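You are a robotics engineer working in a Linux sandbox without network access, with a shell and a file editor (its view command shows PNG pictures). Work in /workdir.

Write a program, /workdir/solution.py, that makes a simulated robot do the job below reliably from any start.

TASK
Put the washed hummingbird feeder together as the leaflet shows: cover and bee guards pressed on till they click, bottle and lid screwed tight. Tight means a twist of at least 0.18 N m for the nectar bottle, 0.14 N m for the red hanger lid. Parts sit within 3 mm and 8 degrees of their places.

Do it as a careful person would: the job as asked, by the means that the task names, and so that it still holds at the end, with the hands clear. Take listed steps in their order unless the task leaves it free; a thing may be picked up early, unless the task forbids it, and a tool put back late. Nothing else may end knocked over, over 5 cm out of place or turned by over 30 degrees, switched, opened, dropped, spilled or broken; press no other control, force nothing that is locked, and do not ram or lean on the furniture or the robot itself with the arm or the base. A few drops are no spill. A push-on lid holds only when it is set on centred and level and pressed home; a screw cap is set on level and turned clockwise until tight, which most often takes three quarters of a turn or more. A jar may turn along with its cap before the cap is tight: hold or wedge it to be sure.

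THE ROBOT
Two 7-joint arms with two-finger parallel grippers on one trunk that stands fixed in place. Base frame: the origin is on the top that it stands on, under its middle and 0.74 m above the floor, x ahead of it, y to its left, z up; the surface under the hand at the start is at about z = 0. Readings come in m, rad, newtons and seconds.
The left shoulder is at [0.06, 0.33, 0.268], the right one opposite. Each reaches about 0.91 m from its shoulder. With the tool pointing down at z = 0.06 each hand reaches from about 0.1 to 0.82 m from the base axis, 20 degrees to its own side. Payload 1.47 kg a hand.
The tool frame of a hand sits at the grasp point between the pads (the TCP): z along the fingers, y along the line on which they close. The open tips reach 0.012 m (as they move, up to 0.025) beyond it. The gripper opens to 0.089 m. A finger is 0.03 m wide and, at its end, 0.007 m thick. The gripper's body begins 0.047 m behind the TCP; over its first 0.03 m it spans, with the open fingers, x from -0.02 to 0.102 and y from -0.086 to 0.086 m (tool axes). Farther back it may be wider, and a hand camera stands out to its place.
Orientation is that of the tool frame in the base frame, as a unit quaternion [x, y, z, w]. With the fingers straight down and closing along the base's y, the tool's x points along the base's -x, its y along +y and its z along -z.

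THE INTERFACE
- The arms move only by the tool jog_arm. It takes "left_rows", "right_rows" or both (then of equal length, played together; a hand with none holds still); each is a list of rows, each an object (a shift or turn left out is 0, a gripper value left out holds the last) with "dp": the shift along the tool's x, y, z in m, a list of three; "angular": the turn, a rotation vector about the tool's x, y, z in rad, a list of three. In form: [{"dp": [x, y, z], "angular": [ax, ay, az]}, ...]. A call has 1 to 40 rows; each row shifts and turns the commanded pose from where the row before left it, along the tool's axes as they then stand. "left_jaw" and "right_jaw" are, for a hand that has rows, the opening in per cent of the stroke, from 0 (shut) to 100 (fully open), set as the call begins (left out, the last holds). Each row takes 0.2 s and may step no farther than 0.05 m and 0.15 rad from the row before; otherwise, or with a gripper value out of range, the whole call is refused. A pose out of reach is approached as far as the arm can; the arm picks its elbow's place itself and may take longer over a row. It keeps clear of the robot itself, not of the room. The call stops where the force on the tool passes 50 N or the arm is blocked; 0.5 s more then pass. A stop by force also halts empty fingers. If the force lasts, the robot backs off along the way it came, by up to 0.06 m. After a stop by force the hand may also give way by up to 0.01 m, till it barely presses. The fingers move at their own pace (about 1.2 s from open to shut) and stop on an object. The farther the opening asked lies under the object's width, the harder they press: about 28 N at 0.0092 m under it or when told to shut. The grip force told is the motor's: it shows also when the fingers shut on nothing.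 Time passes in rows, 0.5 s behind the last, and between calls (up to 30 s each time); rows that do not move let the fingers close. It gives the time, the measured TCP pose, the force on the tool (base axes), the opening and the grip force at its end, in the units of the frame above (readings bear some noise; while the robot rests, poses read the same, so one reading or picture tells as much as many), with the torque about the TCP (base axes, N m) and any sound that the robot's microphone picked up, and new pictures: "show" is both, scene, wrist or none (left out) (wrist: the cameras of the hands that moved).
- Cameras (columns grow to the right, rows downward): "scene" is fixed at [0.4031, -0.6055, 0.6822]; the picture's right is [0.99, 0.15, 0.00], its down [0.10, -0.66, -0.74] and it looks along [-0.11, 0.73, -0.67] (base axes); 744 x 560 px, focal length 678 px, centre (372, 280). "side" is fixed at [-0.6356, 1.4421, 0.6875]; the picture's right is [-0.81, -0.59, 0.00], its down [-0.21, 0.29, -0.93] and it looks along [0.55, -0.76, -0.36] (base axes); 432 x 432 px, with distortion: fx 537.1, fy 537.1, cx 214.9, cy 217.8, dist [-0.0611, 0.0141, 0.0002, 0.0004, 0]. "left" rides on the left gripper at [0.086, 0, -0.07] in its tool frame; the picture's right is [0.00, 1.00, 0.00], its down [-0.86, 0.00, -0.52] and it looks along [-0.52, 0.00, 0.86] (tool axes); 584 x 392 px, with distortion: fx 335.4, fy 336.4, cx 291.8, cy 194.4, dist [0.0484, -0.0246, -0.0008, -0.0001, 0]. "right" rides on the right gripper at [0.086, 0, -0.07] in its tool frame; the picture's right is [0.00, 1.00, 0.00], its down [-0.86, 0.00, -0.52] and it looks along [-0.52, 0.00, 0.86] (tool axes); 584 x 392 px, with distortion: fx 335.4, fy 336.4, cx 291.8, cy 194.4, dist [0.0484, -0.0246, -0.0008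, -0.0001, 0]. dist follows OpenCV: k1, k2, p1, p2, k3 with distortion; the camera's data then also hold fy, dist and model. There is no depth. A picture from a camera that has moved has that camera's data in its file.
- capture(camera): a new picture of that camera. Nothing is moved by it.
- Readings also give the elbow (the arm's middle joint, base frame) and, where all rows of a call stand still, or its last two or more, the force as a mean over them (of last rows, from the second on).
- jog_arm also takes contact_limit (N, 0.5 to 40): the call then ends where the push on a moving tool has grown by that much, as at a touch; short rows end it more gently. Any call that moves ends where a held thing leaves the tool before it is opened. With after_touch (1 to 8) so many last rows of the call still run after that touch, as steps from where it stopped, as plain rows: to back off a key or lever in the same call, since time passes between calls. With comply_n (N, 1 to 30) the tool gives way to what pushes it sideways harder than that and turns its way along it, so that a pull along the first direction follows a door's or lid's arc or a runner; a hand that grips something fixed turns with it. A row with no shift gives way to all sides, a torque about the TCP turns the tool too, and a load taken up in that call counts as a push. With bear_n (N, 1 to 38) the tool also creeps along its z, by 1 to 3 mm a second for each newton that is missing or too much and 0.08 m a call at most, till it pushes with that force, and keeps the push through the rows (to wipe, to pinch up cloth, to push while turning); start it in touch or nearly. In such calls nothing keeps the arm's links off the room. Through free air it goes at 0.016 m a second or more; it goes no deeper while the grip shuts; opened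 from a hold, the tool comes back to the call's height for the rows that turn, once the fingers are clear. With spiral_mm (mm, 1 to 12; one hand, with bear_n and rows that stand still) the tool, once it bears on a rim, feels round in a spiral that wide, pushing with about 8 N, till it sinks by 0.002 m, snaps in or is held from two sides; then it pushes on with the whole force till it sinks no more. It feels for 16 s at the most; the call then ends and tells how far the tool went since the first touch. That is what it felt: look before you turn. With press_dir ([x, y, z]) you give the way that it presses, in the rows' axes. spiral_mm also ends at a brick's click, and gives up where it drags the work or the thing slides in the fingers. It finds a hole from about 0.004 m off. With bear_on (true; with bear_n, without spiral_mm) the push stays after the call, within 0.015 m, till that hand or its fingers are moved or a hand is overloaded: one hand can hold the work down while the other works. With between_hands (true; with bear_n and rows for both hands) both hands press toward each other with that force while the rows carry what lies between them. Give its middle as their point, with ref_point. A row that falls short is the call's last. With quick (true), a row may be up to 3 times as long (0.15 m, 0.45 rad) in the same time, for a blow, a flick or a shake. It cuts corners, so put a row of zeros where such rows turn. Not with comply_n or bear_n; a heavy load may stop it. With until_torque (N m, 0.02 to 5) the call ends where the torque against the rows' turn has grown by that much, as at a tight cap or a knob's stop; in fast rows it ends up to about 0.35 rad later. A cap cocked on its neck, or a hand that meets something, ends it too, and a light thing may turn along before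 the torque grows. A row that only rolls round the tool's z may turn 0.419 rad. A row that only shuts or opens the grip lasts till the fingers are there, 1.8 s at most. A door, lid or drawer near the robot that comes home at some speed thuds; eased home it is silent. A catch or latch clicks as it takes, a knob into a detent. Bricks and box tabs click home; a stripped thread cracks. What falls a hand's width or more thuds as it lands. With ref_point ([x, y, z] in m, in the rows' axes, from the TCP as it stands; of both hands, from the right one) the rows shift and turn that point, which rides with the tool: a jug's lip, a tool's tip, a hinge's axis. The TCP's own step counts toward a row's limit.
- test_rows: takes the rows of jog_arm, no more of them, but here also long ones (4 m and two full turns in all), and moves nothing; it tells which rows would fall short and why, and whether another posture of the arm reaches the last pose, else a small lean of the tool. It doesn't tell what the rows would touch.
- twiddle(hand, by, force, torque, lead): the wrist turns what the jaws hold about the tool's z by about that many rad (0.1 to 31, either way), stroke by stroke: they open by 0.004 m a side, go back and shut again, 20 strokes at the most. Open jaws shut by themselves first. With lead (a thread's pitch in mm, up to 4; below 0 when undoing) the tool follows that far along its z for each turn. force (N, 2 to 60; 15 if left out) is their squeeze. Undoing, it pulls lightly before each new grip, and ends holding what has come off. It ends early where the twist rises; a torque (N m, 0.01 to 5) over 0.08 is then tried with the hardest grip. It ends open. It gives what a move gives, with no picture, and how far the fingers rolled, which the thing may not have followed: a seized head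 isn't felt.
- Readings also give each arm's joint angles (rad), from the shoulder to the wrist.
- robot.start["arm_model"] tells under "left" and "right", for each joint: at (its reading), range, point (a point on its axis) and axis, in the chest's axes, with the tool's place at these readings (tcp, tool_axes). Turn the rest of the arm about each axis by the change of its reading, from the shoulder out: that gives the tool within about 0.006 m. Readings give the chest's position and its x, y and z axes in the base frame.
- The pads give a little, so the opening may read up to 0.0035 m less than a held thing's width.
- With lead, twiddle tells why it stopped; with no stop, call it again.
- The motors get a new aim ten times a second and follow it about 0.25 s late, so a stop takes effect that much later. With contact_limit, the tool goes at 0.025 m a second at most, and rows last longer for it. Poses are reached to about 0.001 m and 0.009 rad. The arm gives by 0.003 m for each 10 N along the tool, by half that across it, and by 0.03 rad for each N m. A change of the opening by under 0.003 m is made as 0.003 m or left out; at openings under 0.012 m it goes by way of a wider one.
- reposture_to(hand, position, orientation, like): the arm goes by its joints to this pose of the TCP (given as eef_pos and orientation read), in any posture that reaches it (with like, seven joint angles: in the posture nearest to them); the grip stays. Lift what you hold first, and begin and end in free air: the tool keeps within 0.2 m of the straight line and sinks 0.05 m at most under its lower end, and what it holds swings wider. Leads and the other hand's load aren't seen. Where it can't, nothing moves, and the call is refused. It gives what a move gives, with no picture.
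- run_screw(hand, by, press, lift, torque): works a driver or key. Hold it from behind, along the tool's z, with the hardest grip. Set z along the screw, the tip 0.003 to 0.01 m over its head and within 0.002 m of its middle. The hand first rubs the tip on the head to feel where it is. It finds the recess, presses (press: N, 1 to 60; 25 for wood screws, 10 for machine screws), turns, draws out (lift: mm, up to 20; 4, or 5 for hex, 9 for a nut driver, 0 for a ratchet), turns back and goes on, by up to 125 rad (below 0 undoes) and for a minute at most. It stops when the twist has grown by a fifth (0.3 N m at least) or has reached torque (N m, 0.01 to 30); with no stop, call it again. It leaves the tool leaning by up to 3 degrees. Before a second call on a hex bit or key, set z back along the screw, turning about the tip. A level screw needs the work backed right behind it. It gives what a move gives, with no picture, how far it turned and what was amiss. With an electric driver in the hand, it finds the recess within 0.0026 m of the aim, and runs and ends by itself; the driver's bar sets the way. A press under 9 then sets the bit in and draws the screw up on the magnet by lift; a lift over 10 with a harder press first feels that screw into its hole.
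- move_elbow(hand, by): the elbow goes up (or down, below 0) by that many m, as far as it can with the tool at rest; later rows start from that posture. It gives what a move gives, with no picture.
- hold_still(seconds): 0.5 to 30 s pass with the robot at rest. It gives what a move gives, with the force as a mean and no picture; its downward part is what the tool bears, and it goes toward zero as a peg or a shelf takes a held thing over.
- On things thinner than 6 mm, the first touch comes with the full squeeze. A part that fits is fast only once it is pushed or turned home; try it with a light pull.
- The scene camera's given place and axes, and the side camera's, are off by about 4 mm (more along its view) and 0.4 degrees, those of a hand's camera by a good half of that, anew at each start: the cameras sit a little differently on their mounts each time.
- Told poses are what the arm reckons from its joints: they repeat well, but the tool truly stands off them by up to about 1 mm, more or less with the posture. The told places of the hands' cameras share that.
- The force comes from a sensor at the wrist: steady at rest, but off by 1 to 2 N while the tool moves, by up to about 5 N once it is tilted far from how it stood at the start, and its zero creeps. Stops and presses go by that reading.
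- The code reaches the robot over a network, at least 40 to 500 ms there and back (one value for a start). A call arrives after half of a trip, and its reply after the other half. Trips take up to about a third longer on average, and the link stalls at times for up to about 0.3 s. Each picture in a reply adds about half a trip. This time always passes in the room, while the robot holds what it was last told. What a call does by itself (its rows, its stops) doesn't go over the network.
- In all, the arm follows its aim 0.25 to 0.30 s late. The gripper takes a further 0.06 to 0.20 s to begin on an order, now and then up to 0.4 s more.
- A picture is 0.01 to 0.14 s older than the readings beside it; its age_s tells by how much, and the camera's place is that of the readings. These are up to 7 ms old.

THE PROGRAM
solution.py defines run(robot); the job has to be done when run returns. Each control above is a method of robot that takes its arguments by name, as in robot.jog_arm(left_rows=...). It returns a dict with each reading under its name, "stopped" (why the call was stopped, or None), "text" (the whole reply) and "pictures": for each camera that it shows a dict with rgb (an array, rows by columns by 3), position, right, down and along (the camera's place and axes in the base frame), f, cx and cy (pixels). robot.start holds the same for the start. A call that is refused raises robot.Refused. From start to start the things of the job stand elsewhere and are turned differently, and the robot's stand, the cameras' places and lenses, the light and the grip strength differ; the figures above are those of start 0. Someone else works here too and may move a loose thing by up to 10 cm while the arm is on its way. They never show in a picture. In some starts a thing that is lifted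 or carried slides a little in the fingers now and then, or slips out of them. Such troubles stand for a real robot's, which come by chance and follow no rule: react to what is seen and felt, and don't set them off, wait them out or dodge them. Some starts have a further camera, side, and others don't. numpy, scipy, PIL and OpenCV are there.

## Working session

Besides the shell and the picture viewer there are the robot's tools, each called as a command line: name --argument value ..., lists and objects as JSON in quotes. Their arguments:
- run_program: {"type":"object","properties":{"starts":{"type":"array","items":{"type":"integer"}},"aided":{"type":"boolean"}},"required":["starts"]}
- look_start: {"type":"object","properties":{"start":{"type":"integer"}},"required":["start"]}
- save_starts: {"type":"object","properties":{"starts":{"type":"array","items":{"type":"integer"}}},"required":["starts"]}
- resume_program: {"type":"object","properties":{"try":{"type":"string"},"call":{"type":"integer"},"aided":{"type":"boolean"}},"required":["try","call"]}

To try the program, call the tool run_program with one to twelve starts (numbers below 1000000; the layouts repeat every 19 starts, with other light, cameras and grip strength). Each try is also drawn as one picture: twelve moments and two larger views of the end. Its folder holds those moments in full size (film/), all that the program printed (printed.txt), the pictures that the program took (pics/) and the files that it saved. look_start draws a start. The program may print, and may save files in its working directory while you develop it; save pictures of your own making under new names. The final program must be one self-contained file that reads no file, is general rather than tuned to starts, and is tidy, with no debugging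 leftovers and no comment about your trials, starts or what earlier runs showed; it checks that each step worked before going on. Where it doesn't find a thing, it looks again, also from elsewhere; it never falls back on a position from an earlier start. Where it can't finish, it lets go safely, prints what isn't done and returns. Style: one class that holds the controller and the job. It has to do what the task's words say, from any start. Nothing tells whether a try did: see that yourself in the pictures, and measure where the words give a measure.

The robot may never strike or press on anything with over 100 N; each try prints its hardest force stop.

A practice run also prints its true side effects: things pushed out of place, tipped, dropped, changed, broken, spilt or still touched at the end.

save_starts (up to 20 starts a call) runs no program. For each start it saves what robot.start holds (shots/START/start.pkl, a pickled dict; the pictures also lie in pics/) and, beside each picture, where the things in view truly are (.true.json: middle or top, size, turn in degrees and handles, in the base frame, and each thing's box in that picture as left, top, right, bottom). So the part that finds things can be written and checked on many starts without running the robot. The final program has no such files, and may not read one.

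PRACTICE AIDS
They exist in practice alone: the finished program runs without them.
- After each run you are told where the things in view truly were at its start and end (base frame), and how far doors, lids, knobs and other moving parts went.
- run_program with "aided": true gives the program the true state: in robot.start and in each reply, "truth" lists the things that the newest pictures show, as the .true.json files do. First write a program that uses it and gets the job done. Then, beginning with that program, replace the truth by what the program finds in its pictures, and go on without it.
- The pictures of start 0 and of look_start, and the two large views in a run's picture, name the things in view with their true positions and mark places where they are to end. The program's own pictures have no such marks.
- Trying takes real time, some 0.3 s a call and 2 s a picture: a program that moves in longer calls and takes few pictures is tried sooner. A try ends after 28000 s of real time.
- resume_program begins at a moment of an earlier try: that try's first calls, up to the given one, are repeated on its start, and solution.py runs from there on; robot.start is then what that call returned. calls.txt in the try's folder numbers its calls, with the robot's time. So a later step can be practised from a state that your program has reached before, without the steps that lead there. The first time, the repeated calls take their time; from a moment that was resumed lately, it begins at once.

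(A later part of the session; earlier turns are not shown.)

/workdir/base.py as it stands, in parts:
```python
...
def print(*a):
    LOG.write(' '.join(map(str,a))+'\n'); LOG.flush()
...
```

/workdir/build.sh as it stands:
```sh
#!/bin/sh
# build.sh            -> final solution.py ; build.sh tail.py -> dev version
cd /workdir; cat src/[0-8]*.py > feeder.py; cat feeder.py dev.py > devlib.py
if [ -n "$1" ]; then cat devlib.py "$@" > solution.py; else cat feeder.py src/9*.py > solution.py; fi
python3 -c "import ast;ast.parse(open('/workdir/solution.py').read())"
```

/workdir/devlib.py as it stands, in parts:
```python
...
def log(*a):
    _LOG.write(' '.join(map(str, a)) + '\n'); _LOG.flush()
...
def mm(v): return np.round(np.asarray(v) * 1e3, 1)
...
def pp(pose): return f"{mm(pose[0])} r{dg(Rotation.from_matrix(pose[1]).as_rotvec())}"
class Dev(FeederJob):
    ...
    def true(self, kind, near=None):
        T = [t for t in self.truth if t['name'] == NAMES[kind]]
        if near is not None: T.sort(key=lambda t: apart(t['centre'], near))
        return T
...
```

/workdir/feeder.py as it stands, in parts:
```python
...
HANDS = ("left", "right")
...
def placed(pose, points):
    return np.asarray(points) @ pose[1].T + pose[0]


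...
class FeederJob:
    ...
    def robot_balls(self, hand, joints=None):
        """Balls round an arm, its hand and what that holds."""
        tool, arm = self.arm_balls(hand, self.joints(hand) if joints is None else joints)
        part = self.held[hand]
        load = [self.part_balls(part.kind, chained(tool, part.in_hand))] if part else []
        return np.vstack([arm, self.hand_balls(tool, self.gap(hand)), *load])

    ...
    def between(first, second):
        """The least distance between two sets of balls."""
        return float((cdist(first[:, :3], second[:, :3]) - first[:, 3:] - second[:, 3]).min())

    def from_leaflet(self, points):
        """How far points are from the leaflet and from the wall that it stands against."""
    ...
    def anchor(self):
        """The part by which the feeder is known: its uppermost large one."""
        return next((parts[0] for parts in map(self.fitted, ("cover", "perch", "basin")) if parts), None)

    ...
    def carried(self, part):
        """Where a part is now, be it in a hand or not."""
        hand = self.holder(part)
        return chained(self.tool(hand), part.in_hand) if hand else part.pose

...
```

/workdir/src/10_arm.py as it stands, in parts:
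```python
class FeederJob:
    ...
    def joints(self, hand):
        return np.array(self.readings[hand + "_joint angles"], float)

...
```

```bash
cd /workdir; cat src/50_hold.py src/60_steps.py src/90_run.py
```

```text
    # ------------------------------------------------------ taking and putting

    def holder(self, part):
        return next((hand for hand in HANDS if self.held[hand] is part), None)

    def carried(self, part):
        """Where a part is now, be it in a hand or not."""
        hand = self.holder(part)
        return chained(self.tool(hand), part.in_hand) if hand else part.pose

    def builders(self, spot):
        """The hands that can do all the work on a feeder at this spot."""
        def able(hand):
            out = azimuth(spot - self.shoulder(hand))
            return 0.28 < apart(spot, self.shoulder(hand)) < 0.635 and all(
                self.postures(hand, [(spot + aside * level(out) + height * UP, heading(out))])
                for aside, height in ((-0.045, 0.06), (0.045, 0.14), (0, 0.26)))

        return [hand for hand in HANDS if able(hand)]

    @staticmethod
    def grasps(kind, pose, direct):
        """Tool poses that grip a part, each with a cost. Direct ones serve to fit it
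        to the feeder; the others lean over, to fetch it from an awkward place."""
        grip, own = GRIPS[kind], azimuth(pose[1][:, 0])
        if kind == "bottle":
            neck = azimuth(-pose[1][:, 2])
            ways = [(0, 45, 0), (0, 38, 0), (0, 52, 0)] if direct else product((0, np.pi), (0, 20, 40, -20), (0, 15, -15))
            for about, tilt, roll in ways:
                rotation = turn(roll * DEGREE * level(neck)) @ heading(neck + about, tilt * DEGREE)
                position = placed(pose, [0, 0, 0.08 if direct else 0.068]) - 0.008 * rotation[:, 2]
                yield (abs(tilt - 45 * direct) + 2 * abs(roll)) / 50, (position, rotation)
            return
        first, step = dict(cover=(own + np.pi / 4, 90), flower=(own + np.pi / 2, 36)).get(kind, (0, 15))
        aside = dict(perch=0.0577, basin=0.0545).get(kind, 0)
        for yaw, tilt, side in product(first + np.arange(0, 360, step) * DEGREE,
                                       (0,) if direct else (0, 12, 22, 33, 45, 55), (1, -1) if aside else (1,)):
            rotation, tips = heading(yaw, tilt * DEGREE), [0, 0, tip_depth(grip.width + 0.006 * (kind == "seal"))]
            spot = pose[0] + side * aside * rotation[:, 1] + grip.tips * UP
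            if tilt:
                tips[0] = -0.015
                spot -= 0.0024 / np.tan(2 * tilt * DEGREE) * level(yaw)
                spot[2] -= (grip.tips - 0.0012) * (kind in ("flower", "guard", "seal", "lid"))
            yield tilt / 50, (spot - rotation @ tips, rotation)

    def plan_grasp(self, part, hands, direct, pose=None):
        grip = GRIPS[part.kind]
        options = [(cost + abs(apart(tool[0], self.shoulder(hand)) - 0.45) + 0.5 * apart(tool[0], self.tool(hand)[0]),
                    hand, [raised(tool, grip.over), raised(tool, 0.02), tool])
                   for cost, tool in self.grasps(part.kind, pose or part.pose, direct) for hand in hands]
        return self.choose(options, grip.open, [part])

    def measure(self, view, part):
        """Measure a loose part in a near picture; tell how far it was off."""
        before = part.pose
        if part not in self.notice(view) and part not in self.parts:
            raise Setback(f"the {part.kind} is no longer where it was")
        found = self.fit(view, part.kind, part.pose, 0.003)
        if found.quality < 0.35:
            self.forget(part)
            raise Setback(f"the {part.kind} does not show where it was")
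        part.pose, part.blur = found.pose, self.blur(view, found.pose)
        if part.kind == "cover":
            marks = self.port_marks(view, part.pose)
            part.pose = marks.pose if marks else part.pose
        return apart(before[0], part.pose[0])

    def approach(self, part, hands, direct):
        """Bring a hand over a part, till a look shows that it is well placed to grip it."""
        plan = self.plan_grasp(part, hands, direct)
        for _ in range(6):
            if plan is None:
                return None
            hand = plan.hand
            self.travel(hand, plan.postures)
            self.measure(self.open_look(hand, plan.poses[0]), part)
            plan = self.plan_grasp(part, [hand], direct) or self.plan_grasp(part, hands, direct)
            if plan and plan.hand == hand and apart(plan.poses[0][0], self.tool(hand)[0]) < 0.015 and np.linalg.norm(
                    turn_between(plan.poses[0][1], self.tool(hand)[1])) < 0.4:
                return plan
        raise Setback(f"the hand does not get lined up with the {part.kind}")

    def pick(self, part, hands, direct):
        """Take a loose part and lift it; tell whether any of these hands has a grip on it."""
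        plan = self.approach(part, hands, direct)
        if plan is None:
            return False
        hand, grip, hold = plan.hand, GRIPS[part.kind], chained(inverse(part.pose), plan.poses[-1])
        self.jog(hand, plan.poses[0], gap=grip.open)
        view = self.look(hand, raised(plan.poses[-1], BULK[part.kind][-1][2] + 0.012 if part.kind != "bottle" else 0.055), step=0.015)
        found = self.fit(view, part.kind, part.pose, 0.003)
        if found.quality < 0.3 or apart(found.pose[0], part.pose[0]) > 0.004:
            raise Setback(f"the {part.kind} has moved")
        part.pose = found.pose
        tool = chained(part.pose, hold)
        self.align(hand, raised(tool, self.tool(hand)[0][2] - tool[0][2] - 0.008))
        if self.jog(hand, tool, step=0.004, still=2, contact_limit=6) and self.tool(hand)[0][2] > tool[0][2] + 0.002:
            raise Setback(f"the fingers met something on their way to the {part.kind}")
        self.jog(hand, gap=grip.shut)
        view = self.look(hand)
        if abs(self.gap(hand) - grip.width) > min(0.003, 0.5 * grip.width):
            raise Setback(f"the fingers did not get hold of the {part.kind}")
        part.in_hand = chained(inverse(view.tool), part.pose)
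        if part.kind not in ("perch", "basin"):
            part.in_hand[0][1] = 0
        found = self.fit(view, part.kind, chained(view.tool, part.in_hand), 0.002)
        if found.quality > 0.5 and part.kind != "seal":
            part.in_hand = chained(inverse(view.tool), found.pose)
        self.held[hand] = part
        self.check_hold(self.look(hand, raised(tool, grip.over), step=0.012), part)
        return True

    def check_hold(self, view, part):
        """See how a part now sits in the fingers."""
        if part.kind in ("perch", "basin", "bottle"):
            found = self.fit(view, part.kind, chained(view.tool, part.in_hand), 0.004, [0.003] * 3 + [0.05] * 3)
            if found.quality > 0.45:
                part.in_hand = chained(inverse(view.tool), found.pose)

    def release(self, hand, gap, rise):
        """Open the fingers, rise, and look at what they have left."""
        part, self.held[hand] = self.held[hand], None
        if part:
            part.pose = chained(self.tool(hand), part.in_hand)
        self.jog(hand, gap=gap)
        self.lift(hand, rise, step=0.015)
        return self.open_look(hand)

    def free_spots(self, part, radius):
        """Spots on the table, among the things on it, that have this much room round them."""
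        spots = grid(np.arange(0.1, 0.8, 0.02), np.arange(-0.6, 0.6, 0.02), (0.004,))
        known = [other.pose[0] for other in self.parts] + [self.shoulder(hand) for hand in HANDS] + [self.leaflet[0]]
        spots = spots[Delaunay(np.array(known)[:, :2]).find_simplex(spots[:, :2]) >= 0]
        stand = (cdist(spots[:, :2], self.stand[self.stand[:, 2] < 0.15, :2]) - 0.064).min(axis=1)
        room = np.minimum(self.from_parts(spots, [part]), np.minimum(self.from_leaflet(spots), stand) - 0.04)
        if part.kind != "basin":
            room = np.minimum(room, np.linalg.norm(spots - self.feeder()[0], axis=1) - 0.09)
        return spots[room > radius] * [1, 1, 0]

    def put_down(self, part, spots, suits):
        """Set a held part down on the first of these spots that it can reach and that suits."""
        hand, grip, now = self.holder(part), GRIPS[part.kind], self.carried(part)
        for spot in spots:
            options = []
            for yaw in np.arange(0, 360, 30) * DEGREE:
                pose = lying(spot, yaw) if part.kind == "bottle" else (spot, turn(yaw * UP))
                if part.kind == "bottle":
                    rolled = turn((yaw - azimuth(-now[1][:, 2])) * UP) @ now[1]
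                    pose = pose[0], turn(np.cross(rolled[:, 2], pose[1][:, 2])) @ rolled
                tool = chained(pose, inverse(part.in_hand))
                if suits(pose):
                    options.append((0, hand, [raised(tool, grip.over), tool]))
            plan = self.choose(options, grip.open, margin=0.008)
            if plan:
                break
        else:
            raise Setback(f"there is no free spot for the {part.kind}")
        self.travel(hand, plan.postures)
        self.check_hold(self.look(hand, plan.poses[0]), part)
        self.jog(hand, raised(plan.poses[-1], 0.02), step=0.015)
        self.lower(hand, 0.024, 3)
        self.release(hand, grip.open, grip.over)
        spot = middle(part.pose, part.kind) * [1, 1, 0]
        part.pose = lying(spot, azimuth(-part.pose[1][:, 2])) if part.kind == "bottle" else (
            spot, turn(azimuth(part.pose[1][:, 0]) * UP))

    def set_aside(self, part):
        """Put a held part where a hand that works on the feeder can take it well."""
        hands, here = self.builders(self.feeder()[0]), middle(self.carried(part), part.kind)
        spots = self.free_spots(part, (0.06 if part.kind == "bottle" else BULK[part.kind][0][0]) + 0.03)
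        costs = [apart(spot, here) + 3 * min(max(abs(apart(spot, self.shoulder(hand)) - 0.46), 0.13) for hand in hands)
                 for spot in spots]

        def suits(pose):
            return part.kind != "bottle" or self.plan_grasp(part, hands, True, pose)

        self.put_down(part, spots[np.argsort(costs)][:80], suits)

    def find(self, kind):
        """The likeliest loose part of a kind; it is looked for if none is known."""
        if not self.search(lambda: bool(self.loose(kind)), self.missed.get(kind, self.leaflet[0])):
            raise Setback(f"no {kind} is to be seen")
        site = self.feeder()[0] if self.anchor() else self.leaflet[0]
        return max(self.loose(kind), key=lambda part: min(part.trust, 0.6) - 0.1 * apart(part.pose[0], site))

    def fetch(self, kind):
        """Take a part of this kind so that it can be fitted, by way of a better place if need be."""
        part, hands = self.find(kind), self.builders(self.feeder()[0])
        if not self.pick(part, hands, True):
            if not self.pick(part, HANDS, False):
                raise Setback(f"the {kind} is out of reach")
            self.set_aside(part)
            if not self.pick(part, hands, True):
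                raise Setback(f"there is no room to grip the {kind}")
        return part
    # ----------------------------------------------------------- the assembly

    def spokes(self, view, pose):
        """The perch's pose, turned so that x runs along a spoke."""
        angles = np.arange(-45, 45, 1.0) * DEGREE
        spokes = rings((66, 4), (70, 4), (74, 4), points=4)
        pixels = self.project(view, np.array([placed(pose, spokes @ turn(angle * UP).T) for angle in angles]))
        shown = self.shows(view, pixels)
        green = self.sample(view.rgb @ np.float32(GREEN), pixels)
        score = ((green - np.median(green[shown])) * shown).sum(axis=1)
        return pose[0], pose[1] @ turn(angles[np.argmax(np.convolve(score, [1, 2, 2, 2, 1], "same"))] * UP)

    def measure_feeder(self, view):
        """Measure the feeder in a near picture; tell how far it was off, or None if it does not show."""
        anchor = self.anchor()
        before = anchor.pose
        self.notice(view)
        if anchor.kind == "cover":
            found = self.fit(view, "cover", anchor.pose, 0.004)
        else:
            found = self.fit(view, "rim", self.feeder(), 0.004)
            found.pose = raised(found.pose, anchor.pose[0][2])
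        if found.quality < 0.35 or found.seen < 0.15:
            return None
        self.relocate(anchor, found.pose)
        anchor.blur = self.blur(view, found.pose)
        if anchor.kind == "cover":
            tops = PORTS + [0.007 * UP * self.taken("guard", port) for port in range(4)]
            marks = self.port_marks(view, anchor.pose, tops)
            if marks and apart(marks.pose[0], anchor.pose[0]) < 0.001 + 0.001 * (len(marks.marks) > 2):
                self.relocate(anchor, marks.pose)
        return apart(before[0], anchor.pose[0])

    def find_feeder(self):
        """Look for the feeder, which is not where it was."""
        anchor = self.anchor()
        anchor.trust = 0.0
        if not self.search(lambda: anchor.trust > 0.3, anchor.pose[0]):
            raise Setback("the feeder is not to be seen")

    def seat(self, port=None):
        """The middle of the feeder, or of one of its ports, on the table's level."""
        return placed(self.feeder(), [0, 0, 0] if port is None else PORTS[port] * [1, 1, 0])

    def taken(self, kind, port):
        return any(apart(part.pose[0], self.seat(port)) < 0.01 for part in self.fitted(kind))

    def settings(self, part, port):
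        """Tool poses that hold a part upright at the mouth of its seat, with room for the fingers."""
        spot, own = self.seat(port) + SEATS[part.kind].entry * UP, azimuth(self.feeder()[1][:, 0])
        across = azimuth(inverse(part.in_hand)[1][:, 1]) - np.pi / 2
        if port is not None:
            yaws = own + port * np.pi / 2 - across + np.array([0, np.pi])
        elif part.kind in ("cover", "seal"):
            yaws = own + (np.pi / 4 - across) * (part.kind == "seal") + np.arange(4) * np.pi / 2
        else:
            yaws = np.arange(0, 360, 15) * DEGREE
        return [chained((spot, turn(yaw * UP)), inverse(part.in_hand)) for yaw in yaws]

    def bring(self, part, port=None):
        """Carry a held part to its seat on the feeder and line it up just above."""
        hand, seat = self.holder(part), SEATS[part.kind]
        feeder, over = [other for other in self.parts if other.fitted], 0.06 if part.kind == "cover" else 0.035
        for attempt in range(6):
            options = [(0, hand, [raised(tool, over), tool, raised(tool, max(seat.rest - seat.entry, -0.02))])
                       for tool in self.settings(part, port)]
            plan = self.choose(options, GRIPS[part.kind].open, feeder)
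            if plan is None:
                raise Setback(f"the {hand} hand cannot bring the {part.kind} to its place")
            tool = self.tool(hand)
            if attempt and shown and np.linalg.norm(plan.poses[0][0] - tool[0]) < 0.006 and np.linalg.norm(
                    turn_between(plan.poses[0][1], tool[1])) < 0.15:
                return self.align(hand, raised(plan.poses[1], 0.003))
            self.travel(hand, plan.postures)
            view = self.look(hand, plan.poses[0])
            self.check_hold(view, part)
            shown = self.measure_feeder(view) is not None
            if not shown:
                self.find_feeder()
        raise Setback(f"the {part.kind} does not get lined up with its place")

    def height(self, part):
        return self.carried(part)[0][2]

    def sink(self, part, depth, tolerance):
        """Lower a held part to a height; if it catches above that, let it feel its way in."""
        hand = self.holder(part)
        self.lower(hand, self.height(part) - depth + 0.003, 2.5)
        for options in (dict(bear_n=4), dict(bear_n=8, spiral_mm=3)):
            if self.height(part) < depth + tolerance:
                return
            self.jog(hand, still=6, press_dir=(-UP @ self.tool(hand)[1]).tolist(), **options)
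        if self.height(part) > depth + tolerance:
            raise Setback(f"the {part.kind} does not go into its place")

    def press(self, hand, forces):
        """Press down harder and harder till something clicks."""
        self.sounds = ""
        for force in forces:
            self.jog(hand, still=8, bear_n=force)
            if "snap" in self.sounds or "click" in self.sounds:
                return True
        return False

    def attach(self, part, port=None):
        """Note that a part has become one of the feeder."""
        pose = self.feeder()[1] if part.kind != "cover" else turn(azimuth(part.pose[1][:, 0]) * UP)
        part.pose, part.fitted = (self.seat(port) + SEATS[part.kind].home * UP, pose), True

    def site_basin(self):
        """See that the basin stands where the feeder can be built, and move it if not."""
        def suits(spot):
            return self.from_parts(spot[None] + 0.004 * UP, [basin])[0] > 0.1 and self.builders(spot)

        basin = self.find("basin")
        if not suits(basin.pose[0]):
            if not self.pick(basin, HANDS, True) and not self.pick(basin, HANDS, False):
                raise Setback("the basin is out of reach")
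            spots = np.r_[self.free_spots(basin, 0.115), self.free_spots(basin, 0.095)]
            costs = [apart(spot, self.carried(basin)[0]) - 10 * min(room, 0.115)
                     + sum(max(abs(apart(spot, self.shoulder(hand)) - 0.47), 0.12) for hand in HANDS)
                     for spot, room in zip(spots, self.from_parts(spots))]
            self.put_down(basin, (spot for spot in spots[np.argsort(costs)] if self.builders(spot)), lambda pose: True)
        basin.fitted = True

    def fit_perch(self):
        part = self.fetch("perch")
        hand = self.holder(part)
        self.bring(part)
        self.sink(part, 0.0195, 0.004)
        view = self.release(hand, 0.014, 0.1)
        self.measure_feeder(view)
        found = self.fit(view, "perch", raised(self.feeder(), SEATS["perch"].rest), 0.005, [0.005] * 3 + [0.1, 0.1, 0])
        if found.quality < 0.4 or found.pose[1][2, 2] < np.cos(4 * DEGREE):
            raise Setback("the perch does not lie on the basin's flange")
        self.attach(part)
        self.relocate(part, self.spokes(view, part.pose))

    def fit_cover(self):
        part = self.fetch("cover")
        hand = self.holder(part)
        self.bring(part)
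        self.sink(part, SEATS["cover"].rest, 0.003)
        if not self.press(hand, (30, 38)):
            raise Setback("the cover did not click")
        view = self.release(hand, GRIPS["cover"].open, 0.07)
        self.attach(part)
        self.measure_feeder(view)

    def free_port(self, kind):
        return next(port for port in range(4) if not self.taken(kind, port))

    def fit_flower(self):
        part = self.fetch("flower")
        hand, port = self.holder(part), self.free_port("flower")
        self.bring(part, port)
        self.sink(part, SEATS["flower"].rest, 0.004)
        view = self.release(hand, 0.04, 0.07)
        self.attach(part, port)
        self.measure_feeder(view)

    def fit_guard(self):
        part = self.fetch("guard")
        hand, port = self.holder(part), self.free_port("guard")
        self.bring(part, port)
        self.sink(part, SEATS["guard"].rest, 0.002)
        if not self.press(hand, (14, 19, 25)):
            raise Setback("the bee guard did not click")
        view = self.release(hand, 0.024, 0.06)
        self.attach(part, port)
        self.measure_feeder(view)

    def fit_seal(self):
        part = self.fetch("seal")
        hand = self.holder(part)
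        self.bring(part)
        self.lower(hand, self.height(part) - 0.044, 2.5)
        view = self.release(hand, 0.036, 0.07)
        self.attach(part)
        self.measure_feeder(view)

    def set_bottle(self):
        part = self.fetch("bottle")
        hand = self.holder(part)
        self.bring(part)
        self.sink(part, SEATS["bottle"].rest, 0.002)
        self.lower(hand, 0.003, 6)
        self.held[hand] = None
        self.attach(part)
        self.jog(hand, gap=0.08)
        position, rotation = self.tool(hand)
        self.jog(hand, (position - 0.06 * rotation[:, 2] + 0.01 * UP, rotation))
        self.lift(hand, 0.06)

    def over_feeder(self, heights):
        """Bring an open hand upright over the feeder's middle, turned back as far as it can screw."""
        spot, feeder = self.seat(), [part for part in self.parts if part.fitted]
        plans = []
        for hand in self.builders(spot):
            out = azimuth(spot - self.shoulder(hand))
            yaws = out + np.arange(2.2, -2.3, -0.2)
            free = [self.room(self.hand_balls((spot + heights[-1] * UP, heading(yaw)), 0.08), feeder) > 0.01 for yaw in yaws]
            plan = self.choose([(0, hand, [(spot + height * UP, heading(yaws[0])) for height in heights])], 0.08, feeder)
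            if plan and all(free):
                plans.append((apart(self.tool(hand)[0], spot), plan))
        if not plans:
            raise Setback("no hand has room to turn over the feeder")
        return min(plans, key=lambda entry: entry[0])[1]

    def roll(self, hand, angle, step, **options):
        """Turn a tool about its own axis, clockwise as it looks; tell why it stopped, or None."""
        number = int(abs(angle) / step) + 1
        rows = [dict(angular=[0, 0, angle / number])] * number
        return self.call("jog_arm", **{hand + "_rows": rows}, **options)["stopped"]

    def screw_in(self, hand, kind):
        """Turn what the hand holds, stroke by stroke, till it meets its seat."""
        start, turned = self.tool(hand)[0][2], 0.0
        for _ in range(8):
            before = self.joints(hand)[6]
            stopped = self.roll(hand, 4.4, 0.148, bear_n=8, until_torque=0.07)
            stroke = abs(self.joints(hand)[6] - before)
            turned += stroke
            position = self.tool(hand)[0]
            if stopped and start - position[2] > 0.004:
                return
            self.jog(hand, gap=0.075)
            self.roll(hand, -stroke, 0.4)
            self.jog(hand, (position, heading(azimuth(self.tool(hand)[1][:, 0]))), still=1)
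            self.jog(hand, gap=0)
        raise Setback(f"the {kind} does not screw in")

    def tighten(self, hand, force, torques):
        """Turn on, pressing the feeder to the table so that it stays, till the twist is reached."""
        for torque in torques:
            self.jog(hand, still=8, bear_n=force, bear_on=True)
            stopped = self.roll(hand, 0.5, 0.02, bear_n=force, until_torque=torque)
            self.jog(hand, still=5)

    def screw_bottle(self):
        plan = self.over_feeder((0.23, 0.14))
        hand = plan.hand
        self.travel(hand, plan.postures)
        if self.measure_feeder(self.open_look(hand, plan.poses[0])) is None:
            self.find_feeder()
            raise Setback("the feeder has moved")
        self.align(hand, (self.seat() + 0.17 * UP, plan.poses[0][1]))
        self.lower(hand, self.tool(hand)[0][2] - 0.14, 5)
        self.jog(hand, gap=0)
        self.screw_in(hand, "bottle")
        self.jog(hand, gap=0.066)
        self.jog(hand, (self.tool(hand)[0], plan.poses[0][1] @ turn([0, 0, 2.0])))
        self.lower(hand, self.tool(hand)[0][2] - 0.1, 3)
        self.jog(hand, gap=0)
        self.tighten(hand, 30, (0.3, 0.35))
        self.measure_feeder(self.release(hand, 0.075, 0.115))

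    def set_lid(self):
        part = self.fetch("lid")
        hand = self.holder(part)
        self.bring(part)
        self.sink(part, SEATS["lid"].rest, 0.002)
        self.held[hand] = None
        self.attach(part)
        position, rotation = self.tool(hand)
        self.jog(hand, gap=0.075)
        out = azimuth(position - self.shoulder(hand))
        self.roll(hand, wrapped(azimuth(rotation[:, 0]) - out) - 2.2, 0.4)
        self.jog(hand, (position, heading(out + 2.2)), still=1)
        self.jog(hand, gap=0)
        self.screw_in(hand, "lid")
        self.tighten(hand, 16, (0.2, 0.26))
        self.measure_feeder(self.release(hand, 0.08, 0.08))

    # ------------------------------------------------------------------ the job

    def recover(self):
        """After a setback: rise clear of the work, and put down what a hand still holds."""
        for hand in HANDS:
            part = self.held[hand]
            if not part and self.gap(hand) < 0.07:
                self.jog(hand, gap=self.gap(hand) + 0.012)
            if self.passage(hand, self.joints(hand)) < 0.03:
                self.lift(hand, 0.06, step=0.015)
            if part:
                self.set_aside(part)

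    def run(self):
        steps = [("finding the parts", self.survey), ("basin", self.site_basin), ("perch ring", self.fit_perch),
                 ("cover", self.fit_cover), *[("flower", self.fit_flower)] * 4, *[("bee guard", self.fit_guard)] * 4,
                 ("seal ring", self.fit_seal), ("bottle", self.set_bottle), ("screwing the bottle", self.screw_bottle),
                 ("lid", self.set_lid)]
        for index, (name, step) in enumerate(steps):
            for attempt in range(4):
                try:
                    if attempt:
                        self.recover()
                    step()
                    break
                except (Setback, self.robot.Refused) as trouble:
                    self.report(f"{name}: {trouble}")
            else:
                self.report("Not done: " + ", ".join(name for name, _ in steps[index:]))
                return
        self.report("The feeder is put together.")

    def report(self, text):
        print(text)


def run(robot):
    FeederJob(robot).run()
```

```bash
cd /workdir; cat dev.py t_kin.py kin.sh off.py lg.sh
```

```text
# ===================================================================== DEV ONLY
import os, pickle, time, sys, traceback
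np.set_printoptions(suppress=True, precision=4, linewidth=200)
_LOG = open('log.txt', 'w') if os.path.basename(os.getcwd()) != 'workdir' and os.path.exists('.link') else sys.stdout
def log(*a):
    _LOG.write(' '.join(map(str, a)) + '\n'); _LOG.flush()
NAMES = dict(basin='nectar basin', perch='green perch ring', cover='red basin cover', flower='white feeder flower', guard='yellow bee guard', seal='black seal ring', bottle='nectar bottle', lid='red hanger lid')
def mm(v): return np.round(np.asarray(v) * 1e3, 1)
def dg(v): return np.round(np.degrees(v), 1)
def pp(pose): return f"{mm(pose[0])} r{dg(Rotation.from_matrix(pose[1]).as_rotvec())}"
class Dev(FeederJob):
    n = 0; nv = 0; truth = None
    def call(self, control, **a):
        try:
            r = super().call(control, **a)
        except self.robot.Refused as e:
            log('REFUSED', control, str(e)[:300]); raise
        if control != 'test_rows': self.n += 1
        if r.get('truth'): self.truth = r['truth']
        hs = [a['hand']] if 'hand' in a else [h for h in HANDS if h + '_rows' in a]
        extra = [l[:260] for l in r['text'].split('\n') if not l.startswith(('left_', 'right_', 'chest', 'time:')) and 'joints allow' not in l]
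        opt = {k: (round(v, 2) if isinstance(v, float) else v) for k, v in a.items() if k not in ('hand', 'left_rows', 'right_rows', 'position', 'orientation', 'like', 'show')}
        s = f"{self.n} t{self.readings['time']:.0f} {control[:4]} {opt or ''}"
        for h in hs if 'time' in r else []:
            p, R = self.tool(h)
            s += f" {h[0]} {mm(p)} yaw{dg(azimuth(-R[:,1])-np.pi/2):.0f} z{dg(R[:2,2])} F{r[h+'_contact_force']} T{r[h+'_wrist_torque']} gap{r[h+'_finger_gap']*1e3:.1f}/{r[h+'_grip_force']}"
            if control == 'reposture_to': s += f" q{np.round(self.joints(h),2)}"
        log(s, extra or '')
        return r
    def view(self, picture, hand=None):
        v = super().view(picture, hand); self.nv += 1; v.name = f'v{self.nv:03d}'
        if _LOG is not sys.stdout:
            d = dict(vars(v)); d['rgb'] = None; d['truth'] = self.truth; d['call'] = self.n
            pickle.dump(d, open(v.name + '.pkl', 'wb')); cv2.imwrite(v.name + '.png', np.asarray(picture['rgb'])[..., ::-1])
            log('   view', v.name)
        return v
    def true(self, kind, near=None):
        T = [t for t in self.truth if t['name'] == NAMES[kind]]
        if near is not None: T.sort(key=lambda t: apart(t['centre'], near))
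        return T
    def true_pose(self, t):
        c = np.array(t['centre'], float)
        if 'bottle' in t['name'] and t['tilt'] > 45:
            ax = -level(t['yaw'] * DEGREE); return c - .056 * ax, turn(np.cross(UP, ax) * np.pi / 2)
        return np.array([c[0], c[1], max(0, t['foot_top_z'][0])]), turn(t['yaw'] * DEGREE * UP)
    def tell(self, *kinds):
        self.call('capture', camera='scene')
        for k in kinds:
            for t in self.true(k): log('   TRUE', k, mm(t['centre']), 'yaw', t['yaw'], 'tilt', t['tilt'], mm(t['foot_top_z']), {a: b for a, b in t.items() if a not in ('name', 'centre', 'yaw', 'tilt', 'foot_top_z', 'size', 'box')} or '')
def load_view(path):
    d = pickle.load(open(path + '.pkl', 'rb')); d['rgb'] = cv2.imread(path + '.png')[..., ::-1].astype(np.float32)
    return SimpleNamespace(**d)
exec(open('/workdir/off.py').read())
AX={}
def bottle_yaw(n):
    j=job(n); best=None
    for c in('left','right','scene'):
        v=j.view(j.readings['pictures'][c],c if c in HANDS else None); m=j.fit_unturned(v,'bottle',np.array(j.true('bottle')[0]['centre']))
        if best is None or m.quality*m.seen>best.quality*best.seen: best=m
    return best.pose
class K(FeederJob):
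    def __init__(s,robot,n,shift=None):
        super().__init__(robot); s.n=n; s.out=[]; s.hops=0; s.worst=(1,''); s.where=''
    def setq(s,h,q):
        p,R=s.forward(h,q)[0]; s.readings[h+'_eef_pos']=p; s.readings[h+'_orientation']=Rotation.from_matrix(R).as_quat(); s.readings[h+'_joint angles']=q
    def note(s,h):
        b=s.robot_balls(h); o=s.between(b,s.robot_balls(HANDS[h=='left'])); w=(s.from_leaflet(b[:,:3])-b[:,3]).min(); st=s.between(b[3:],s.stand)
        for v,t in((o-.02,'other'),(w+(s.hops<1),'leaf'),(st,'stand')):
            if v<s.worst[0]: s.worst=(round(float(v),3),t,s.where)
    def swing(s,h,q):
        for a in s.sweep(h,s.joints(h),q): s.setq(h,a); s.note(h)
        s.hops+=1
    def jog(s,h,pose=None,gap=None,**o):
        if gap is not None: s.readings[h+'_finger_gap']=max(gap,s.width if gap<.027 and s.width and not(gap in(.02,.022,.014,.024)) else 0)
        if pose is not None:
            q=s.solve(h,pose,near=s.joints(h))
            if q is None: s.out.append(f'JOGFAIL({s.where})'); return
            s.setq(h,q); s.note(h)
    width=0
    def roll(s,h,a,step,**o):
        q=s.joints(h); q[6]+=a*np.sign(s.forward(h,q)[2][6]@s.tool(h)[1][:,2])
        if abs(q[6])>3.0: s.out.append('J7!')
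        s.swing(h,q); s.hops-=1
    def look(s,h,pose=None,**o): s.jog(h,pose); return SimpleNamespace(tool=s.tool(h))
    open_look=look
    def survey(s):
        d=job(s.n); T=[t for t in d.truth if t['name']=='leaflet'][0]; s.note_leaflet((np.r_[T['centre'][:2],0],turn(T['yaw']*DEGREE*UP))); s.parts=[]
        for k in COUNT:
            for t in d.true(k): s.parts.append(SimpleNamespace(number=next(s.numbers),kind=k,pose=bottle_yaw(s.n) if k=='bottle' else d.true_pose(t),fitted=False,blur=0,trust=1,in_hand=None))
        if len(s.parts)!=14: s.out.append(f'only{len(s.parts)}')
        for spot in ((.3,.1,0),(.7,0,0),(.4,-.3,0),(.1,.2,0)):
            if s.from_leaflet(np.array([spot]))[0]>0 and s.peer(np.array(spot)) is None: s.out.append(f'nopeer{spot}')
    def search(s,done,near): return done()
    def measure(s,v,p): s.width=GRIPS[p.kind].width; s.where=p.kind
    def measure_feeder(s,v): return 0
    def fit(s,v,k,pose,*a): return SimpleNamespace(pose=pose,quality=1,seen=1)
    def spokes(s,v,pose): return pose
    def press(s,*a): return True
    def sink(s,part,depth,tol): s.lift(s.holder(part),depth-s.height(part))
    def screw_in(s,h,k): s.roll(h,4.4,0); s.roll(h,-4.4,0)
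    def tighten(s,*a): pass
    def pick(s,part,hands,direct):
        r=super().pick(part,hands,direct)
        if r:
            h=s.holder(part); t=dg(np.arccos(-s.tool(h)[1][2,2]))
            s.out.append(f"{part.kind[:2]}{h[0].upper()}"+('' if direct else f'[stage t{t:.0f}]'))
        return r
    def put_down(s,part,*a):
        p=s.carried(part)[0]; super().put_down(part,*a); s.out.append(f'(->{np.round(part.pose[0][:2],2)} d{apart(p,part.pose[0]):.2f})')
    def report(s,t): s.out.append('<'+t+'>')
for n in map(int,sys.argv[1:] or range(19)):
    t0=time.time(); k=K(Fake(n),n); k.run(); print(n,f'{time.time()-t0:.0f}s hops{k.hops}',k.worst,' '.join(k.out),flush=True)
cd /workdir; ./build.sh xb.py; (timeout 550 python3 t_kin.py 0 1 2 3 4 5 6 7 8 > /tmp/a.txt 2>&1 & timeout 550 python3 t_kin.py 9 10 11 12 13 14 15 16 17 18 > /tmp/b.txt 2>&1; wait); cat /tmp/a.txt /tmp/b.txt | sed 's/<The feeder is put together.>/OK/; s/<Not done.*/FAIL/'
import pickle,sys
exec(open('/workdir/devlib.py').read())
from truth import things
class Fake:
    class Refused(Exception): pass
    def __init__(s,n): s.start=pickle.load(open(f'/workdir/shots/{n}/start.pkl','rb'))
def job(n,cls=None):
    j=(cls or Dev)(Fake(n)); j.truth=things(n); return j
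STARTS=list(range(19))+[19,23,27,42,1003]
#!/bin/sh
# lg.sh run [from-pattern]: compact log
cat /workdir/runs/$1*/log.txt | sed -e "s/jog_ //; s/'//g; s/: the force on the tool changed.*/ touch]/; s/left_jaw/jaw/; s/right_jaw/jaw/; s/  */ /g" | grep -v "capt {camera" | awk '/^ view/{printf " %s",$2;next}{printf "\n%s",$0}' | cut -c1-${W:-230}
```

```bash
cd /workdir; cat > xr.py <<'EOF'
class Run(Dev):
    def report(self, text): log('##', text); print(text)
    def cmp(self, tag, kind, pose):
        if not self.truth: return log('  ', tag, kind, pp(pose))
        c = placed(pose, [0, 0, .056 if kind == 'bottle' else 0]); T = self.true(kind, c)
        if not T: return log('  ', tag, kind, pp(pose), 'no truth')
        t = T[0]; e = np.array(t['centre']) - c
        if kind != 'bottle': e[2] = t['foot_top_z'][0] - c[2]
        log('  ', tag, kind, pp(pose), 'true-own', mm(e), 'yaw', t['yaw'], 'tilt', t['tilt'])
    def measure(self, view, part):
        r = super().measure(view, part); self.cmp('measure', part.kind, part.pose); return r
    def measure_feeder(self, view):
        r = super().measure_feeder(view); a = self.anchor(); self.cmp(f'feeder{"" if r is not None else " NONE"}', a.kind, a.pose); return r
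    def check_hold(self, view, part):
        r = super().check_hold(view, part); self.cmp('hold', part.kind, self.carried(part)); return r
    def attach(self, part, port=None):
        super().attach(part, port); self.cmp('attach', part.kind, part.pose)
    def forget(self, part):
        log('   FORGET', part.kind, pp(part.pose)); super().forget(part)
    def survey(self):
        super().survey(); log('leaflet', pp(self.leaflet), self.wall)
        for p in self.parts: self.cmp(f'survey trust{p.trust:.2f} blur{p.blur*1e3:.0f}', p.kind, p.pose)
    def call(self, control, **a):
        r = super().call(control, **a)
        for h in HANDS:
            if (a.get('hand') == h or h + '_rows' in a) and self.leaflet is not None:
                b = self.robot_balls(h); w = (self.from_leaflet(b[:, :3]) - b[:, 3]).min(); o = self.between(b, self.robot_balls(HANDS[h == 'left']))
                if min(w, o) < 0.008: log('   CLOSE', h, 'leaf/wall', mm(w), 'other', mm(o), np.round(self.joints(h), 2))
        return r
def run(robot):
    j = Run(robot); j.truth = robot.start.get('truth'); t0 = time.process_time()
    try: j.run()
    except Exception: log(traceback.format_exc()); raise
    finally: log('cpu', time.process_time() - t0)
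EOF
./build.sh xr.py
```

```text
(no output)
```

run_program --starts '[8,1,3,7]' --aided true

```text
start 8: the program ran to its end; ended at 110 s after 52 calls; force stops 0; side effects: hf basin is still touched; picture: runs/019_start8/film.png
truly, at the start (base frame, m): nectar basin middle [0.36, 0.25, 0.015], turned -90.0 degrees; green perch ring middle [0.199, 0.485, 0.006], turned -100.0 degrees; white feeder flower middle [0.416, 0.361, 0.006], turned 168.0 degrees; white feeder flower middle [0.449, 0.552, 0.006], turned 27.0 degrees; white feeder flower middle [0.252, 0.289, 0.006], turned -174.0 degrees; white feeder flower middle [0.402, 0.473, 0.006], turned -70.0 degrees; black seal ring middle [0.297, -0.094, 0.003], turned 36.0 degrees; red basin cover middle [0.316, 0.09, 0.016], turned -119.0 degrees; yellow bee guard middle [0.473, 0.303, 0.007], turned -84.0 degrees; yellow bee guard middle [0.522, 0.034, 0.007], turned 37.0 degrees; yellow bee guard middle [0.131, 0.091, 0.007], turned 93.0 degrees; yellow bee guard middle [0.496, 0.249, 0.007], turned 145.0 degrees; nectar bottle middle [0.404, -0.112, 0.028], turned 168.0 degrees; red hanger lid middle [0.144, -0.022, 0.018], turned -30.0 degrees; leaflet middle [0.692, 0.203, 0.133], turned -92.0 degrees
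truly, at the end (base frame, m): nectar basin middle [0.36, 0.246, 0.015], turned -90.0 degrees; green perch ring middle [0.199, 0.485, 0.006], turned -100.0 degrees; white feeder flower middle [0.416, 0.361, 0.006], turned 168.0 degrees; white feeder flower middle [0.449, 0.552, 0.006], turned 27.0 degrees; white feeder flower middle [0.252, 0.289, 0.006], turned -174.0 degrees; white feeder flower middle [0.402, 0.473, 0.006], turned -70.0 degrees; black seal ring middle [0.297, -0.094, 0.003], turned 36.0 degrees; red basin cover middle [0.316, 0.09, 0.016], turned -119.0 degrees; yellow bee guard middle [0.473, 0.303, 0.007], turned -84.0 degrees; yellow bee guard middle [0.522, 0.034, 0.007], turned 37.0 degrees; yellow bee guard middle [0.131, 0.091, 0.007], turned 93.0 degrees; yellow bee guard middle [0.496, 0.249, 0.007], turned 145.0 degrees; nectar bottle middle [0.404, -0.112, 0.028], turned 168.0 degrees; red hanger lid middle [0.144, -0.022, 0.018], turned -30.0 degrees; leaflet middle [0.692, 0.203, 0.133], turned -92.0 degrees
basin: the fingers did not get hold of the basin
basin: the fingers did not get hold of the basin
basin: the fingers did not get hold of the basin
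basin: the fingers did not get hold of the basin
Not done: basin, perch ring, cover, flower, flower, flower, flower, bee guard, bee guard, bee guard, bee guard, seal ring, bottle, screwing the bottle, lid

start 1: the program ran to its end; ended at 175 s after 74 calls; force stops 0; side effects: hf basin is still touched; picture: runs/019_start1/film.png
truly, at the start (base frame, m): nectar basin middle [0.381, 0.204, 0.015], turned 1.0 degrees; green perch ring middle [0.282, 0.503, 0.006], turned 170.0 degrees; white feeder flower middle [0.428, 0.444, 0.006], turned 82.0 degrees; white feeder flower middle [0.475, 0.329, 0.006], turned 101.0 degrees; white feeder flower middle [0.414, 0.046, 0.006], turned 71.0 degrees; white feeder flower middle [0.531, 0.203, 0.006], turned 155.0 degrees; black seal ring middle [0.231, -0.106, 0.003], turned -75.0 degrees; red basin cover middle [0.204, 0.094, 0.016], turned 56.0 degrees; yellow bee guard middle [0.538, 0.366, 0.007], turned 64.0 degrees; yellow bee guard middle [0.472, 0.283, 0.007], turned 166.0 degrees; yellow bee guard middle [0.528, 0.01, 0.007], turned 20.0 degrees; yellow bee guard middle [0.291, 0.245, 0.007], turned -169.0 degrees; nectar bottle middle [0.415, -0.181, 0.028], turned -68.0 degrees; red hanger lid middle [0.257, -0.219, 0.018], turned -115.0 degrees; leaflet middle [0.693, 0.252, 0.133], turned -95.0 degrees
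truly, at the end (base frame, m): nectar basin middle [0.387, 0.2, 0.015], turned -3.0 degrees; green perch ring middle [0.282, 0.503, 0.006], turned 170.0 degrees; white feeder flower middle [0.428, 0.444, 0.006], turned 82.0 degrees; white feeder flower middle [0.475, 0.329, 0.006], turned 101.0 degrees; white feeder flower middle [0.414, 0.046, 0.006], turned 71.0 degrees; white feeder flower middle [0.531, 0.203, 0.006], turned 155.0 degrees; black seal ring middle [0.231, -0.106, 0.003], turned -75.0 degrees; red basin cover middle [0.204, 0.094, 0.016], turned 56.0 degrees; yellow bee guard middle [0.538, 0.366, 0.007], turned 64.0 degrees; yellow bee guard middle [0.472, 0.283, 0.007], turned 166.0 degrees; yellow bee guard middle [0.528, 0.01, 0.007], turned 20.0 degrees; yellow bee guard middle [0.291, 0.245, 0.007], turned -169.0 degrees; nectar bottle middle [0.415, -0.181, 0.028], turned -68.0 degrees; red hanger lid middle [0.257, -0.219, 0.018], turned -115.0 degrees; leaflet middle [0.693, 0.252, 0.133], turned -95.0 degrees
basin: the fingers did not get hold of the basin
basin: the fingers did not get hold of the basin
basin: the fingers did not get hold of the basin
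basin: the fingers did not get hold of the basin
Not done: basin, perch ring, cover, flower, flower, flower, flower, bee guard, bee guard, bee guard, bee guard, seal ring, bottle, screwing the bottle, lid

start 3: the program ran to its end; ended at 862 s after 406 calls; force stops 0; side effects: hf perch is still touched; picture: runs/019_start3/film.png
truly, at the start (base frame, m): nectar basin middle [0.431, 0.287, 0.015], turned 86.0 degrees; green perch ring middle [0.27, 0.513, 0.006], turned 36.0 degrees; white feeder flower middle [0.519, 0.517, 0.006], turned 127.0 degrees; white feeder flower middle [0.48, 0.172, 0.006], turned -147.0 degrees; white feeder flower middle [0.451, 0.582, 0.006], turned -87.0 degrees; white feeder flower middle [0.319, 0.258, 0.006], turned 36.0 degrees; black seal ring middle [0.181, -0.021, 0.003], turned 117.0 degrees; red basin cover middle [0.34, 0.058, 0.016], turned -169.0 degrees; yellow bee guard middle [0.573, 0.359, 0.007], turned -121.0 degrees; yellow bee guard middle [0.418, 0.428, 0.007], turned 22.0 degrees; yellow bee guard middle [0.229, 0.174, 0.007], turned 148.0 degrees; yellow bee guard middle [0.187, -0.165, 0.007], turned -117.0 degrees; nectar bottle middle [0.522, 0.018, 0.028], turned -108.0 degrees; red hanger lid middle [0.358, -0.137, 0.018], turned -118.0 degrees; leaflet middle [0.723, 0.318, 0.133], turned -88.0 degrees
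truly, at the end (base frame, m): nectar basin middle [0.435, 0.287, 0.015], turned 84.0 degrees; green perch ring middle [-0.248, 0.853, 0.423], turned 29.0 degrees; white feeder flower middle [0.519, 0.517, 0.006], turned 127.0 degrees; white feeder flower middle [0.48, 0.172, 0.006], turned -147.0 degrees; white feeder flower middle [0.451, 0.582, 0.006], turned -87.0 degrees; white feeder flower middle [0.319, 0.258, 0.006], turned 36.0 degrees; black seal ring middle [0.181, -0.021, 0.003], turned 117.0 degrees; red basin cover middle [0.34, 0.058, 0.016], turned -169.0 degrees; yellow bee guard middle [0.573, 0.359, 0.007], turned -121.0 degrees; yellow bee guard middle [0.418, 0.428, 0.007], turned 22.0 degrees; yellow bee guard middle [0.229, 0.174, 0.007], turned 148.0 degrees; yellow bee guard middle [0.187, -0.165, 0.007], turned -117.0 degrees; nectar bottle middle [0.522, 0.018, 0.028], turned -108.0 degrees; red hanger lid middle [0.358, -0.137, 0.018], turned -118.0 degrees; leaflet middle [0.723, 0.318, 0.133], turned -88.0 degrees
basin: the fingers did not get hold of the basin
basin: the fingers did not get hold of the basin
perch ring: the perch does not get lined up with its place
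perch ring: the perch does not get lined up with its place
perch ring: the perch does not get lined up with its place
perch ring: the perch does not get lined up with its place
Not done: perch ring, cover, flower, flower, flower, flower, bee guard, bee guard, bee guard, bee guard, seal ring, bottle, screwing the bottle, lid

start 7: the program ran to its end; ended at 847 s after 349 calls; force stops 0; side effects: hf perch is still touched; picture: runs/019_start7/film.png
truly, at the start (base frame, m): nectar basin middle [0.295, -0.093, 0.015], turned 129.0 degrees; green perch ring middle [0.22, 0.143, 0.006], turned -158.0 degrees; white feeder flower middle [0.509, 0.096, 0.006], turned -161.0 degrees; white feeder flower middle [0.434, 0.151, 0.006], turned 137.0 degrees; white feeder flower middle [0.55, -0.008, 0.006], turned -43.0 degrees; white feeder flower middle [0.226, -0.221, 0.006], turned 93.0 degrees; black seal ring middle [0.325, -0.542, 0.003], turned 83.0 degrees; red basin cover middle [0.469, -0.253, 0.016], turned -81.0 degrees; yellow bee guard middle [0.544, -0.359, 0.007], turned 38.0 degrees; yellow bee guard middle [0.316, -0.214, 0.007], turned -11.0 degrees; yellow bee guard middle [0.57, -0.133, 0.007], turned -172.0 degrees; yellow bee guard middle [0.495, -0.506, 0.007], turned 161.0 degrees; nectar bottle middle [0.444, -0.043, 0.028], turned -78.0 degrees; red hanger lid middle [0.314, -0.4, 0.018], turned 116.0 degrees; leaflet middle [0.721, -0.12, 0.133], turned -86.0 degrees
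truly, at the end (base frame, m): nectar basin middle [0.295, -0.093, 0.015], turned 129.0 degrees; green perch ring middle [-0.171, -0.768, 0.423], turned 140.0 degrees; white feeder flower middle [0.509, 0.096, 0.006], turned -161.0 degrees; white feeder flower middle [0.434, 0.151, 0.006], turned 137.0 degrees; white feeder flower middle [0.55, -0.008, 0.006], turned -43.0 degrees; white feeder flower middle [0.226, -0.221, 0.006], turned 93.0 degrees; black seal ring middle [0.325, -0.542, 0.003], turned 83.0 degrees; red basin cover middle [0.469, -0.253, 0.016], turned -81.0 degrees; yellow bee guard middle [0.544, -0.359, 0.007], turned 38.0 degrees; yellow bee guard middle [0.316, -0.214, 0.007], turned -11.0 degrees; yellow bee guard middle [0.57, -0.133, 0.007], turned -172.0 degrees; yellow bee guard middle [0.495, -0.506, 0.007], turned 161.0 degrees; nectar bottle middle [0.444, -0.043, 0.028], turned -78.0 degrees; red hanger lid middle [0.314, -0.4, 0.018], turned 116.0 degrees
perch ring: it found no way there; nothing moved
perch ring: the perch does not get lined up with its place
perch ring: the perch does not get lined up with its place
perch ring: the perch does not get lined up with its place
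Not done: perch ring, cover, flower, flower, flower, flower, bee guard, bee guard, bee guard, bee guard, seal ring, bottle, screwing the bottle, lid
```

```bash
ls /workdir/runs | tail -5
```

```text
017_start8
019_start1
019_start3
019_start7
019_start8
```

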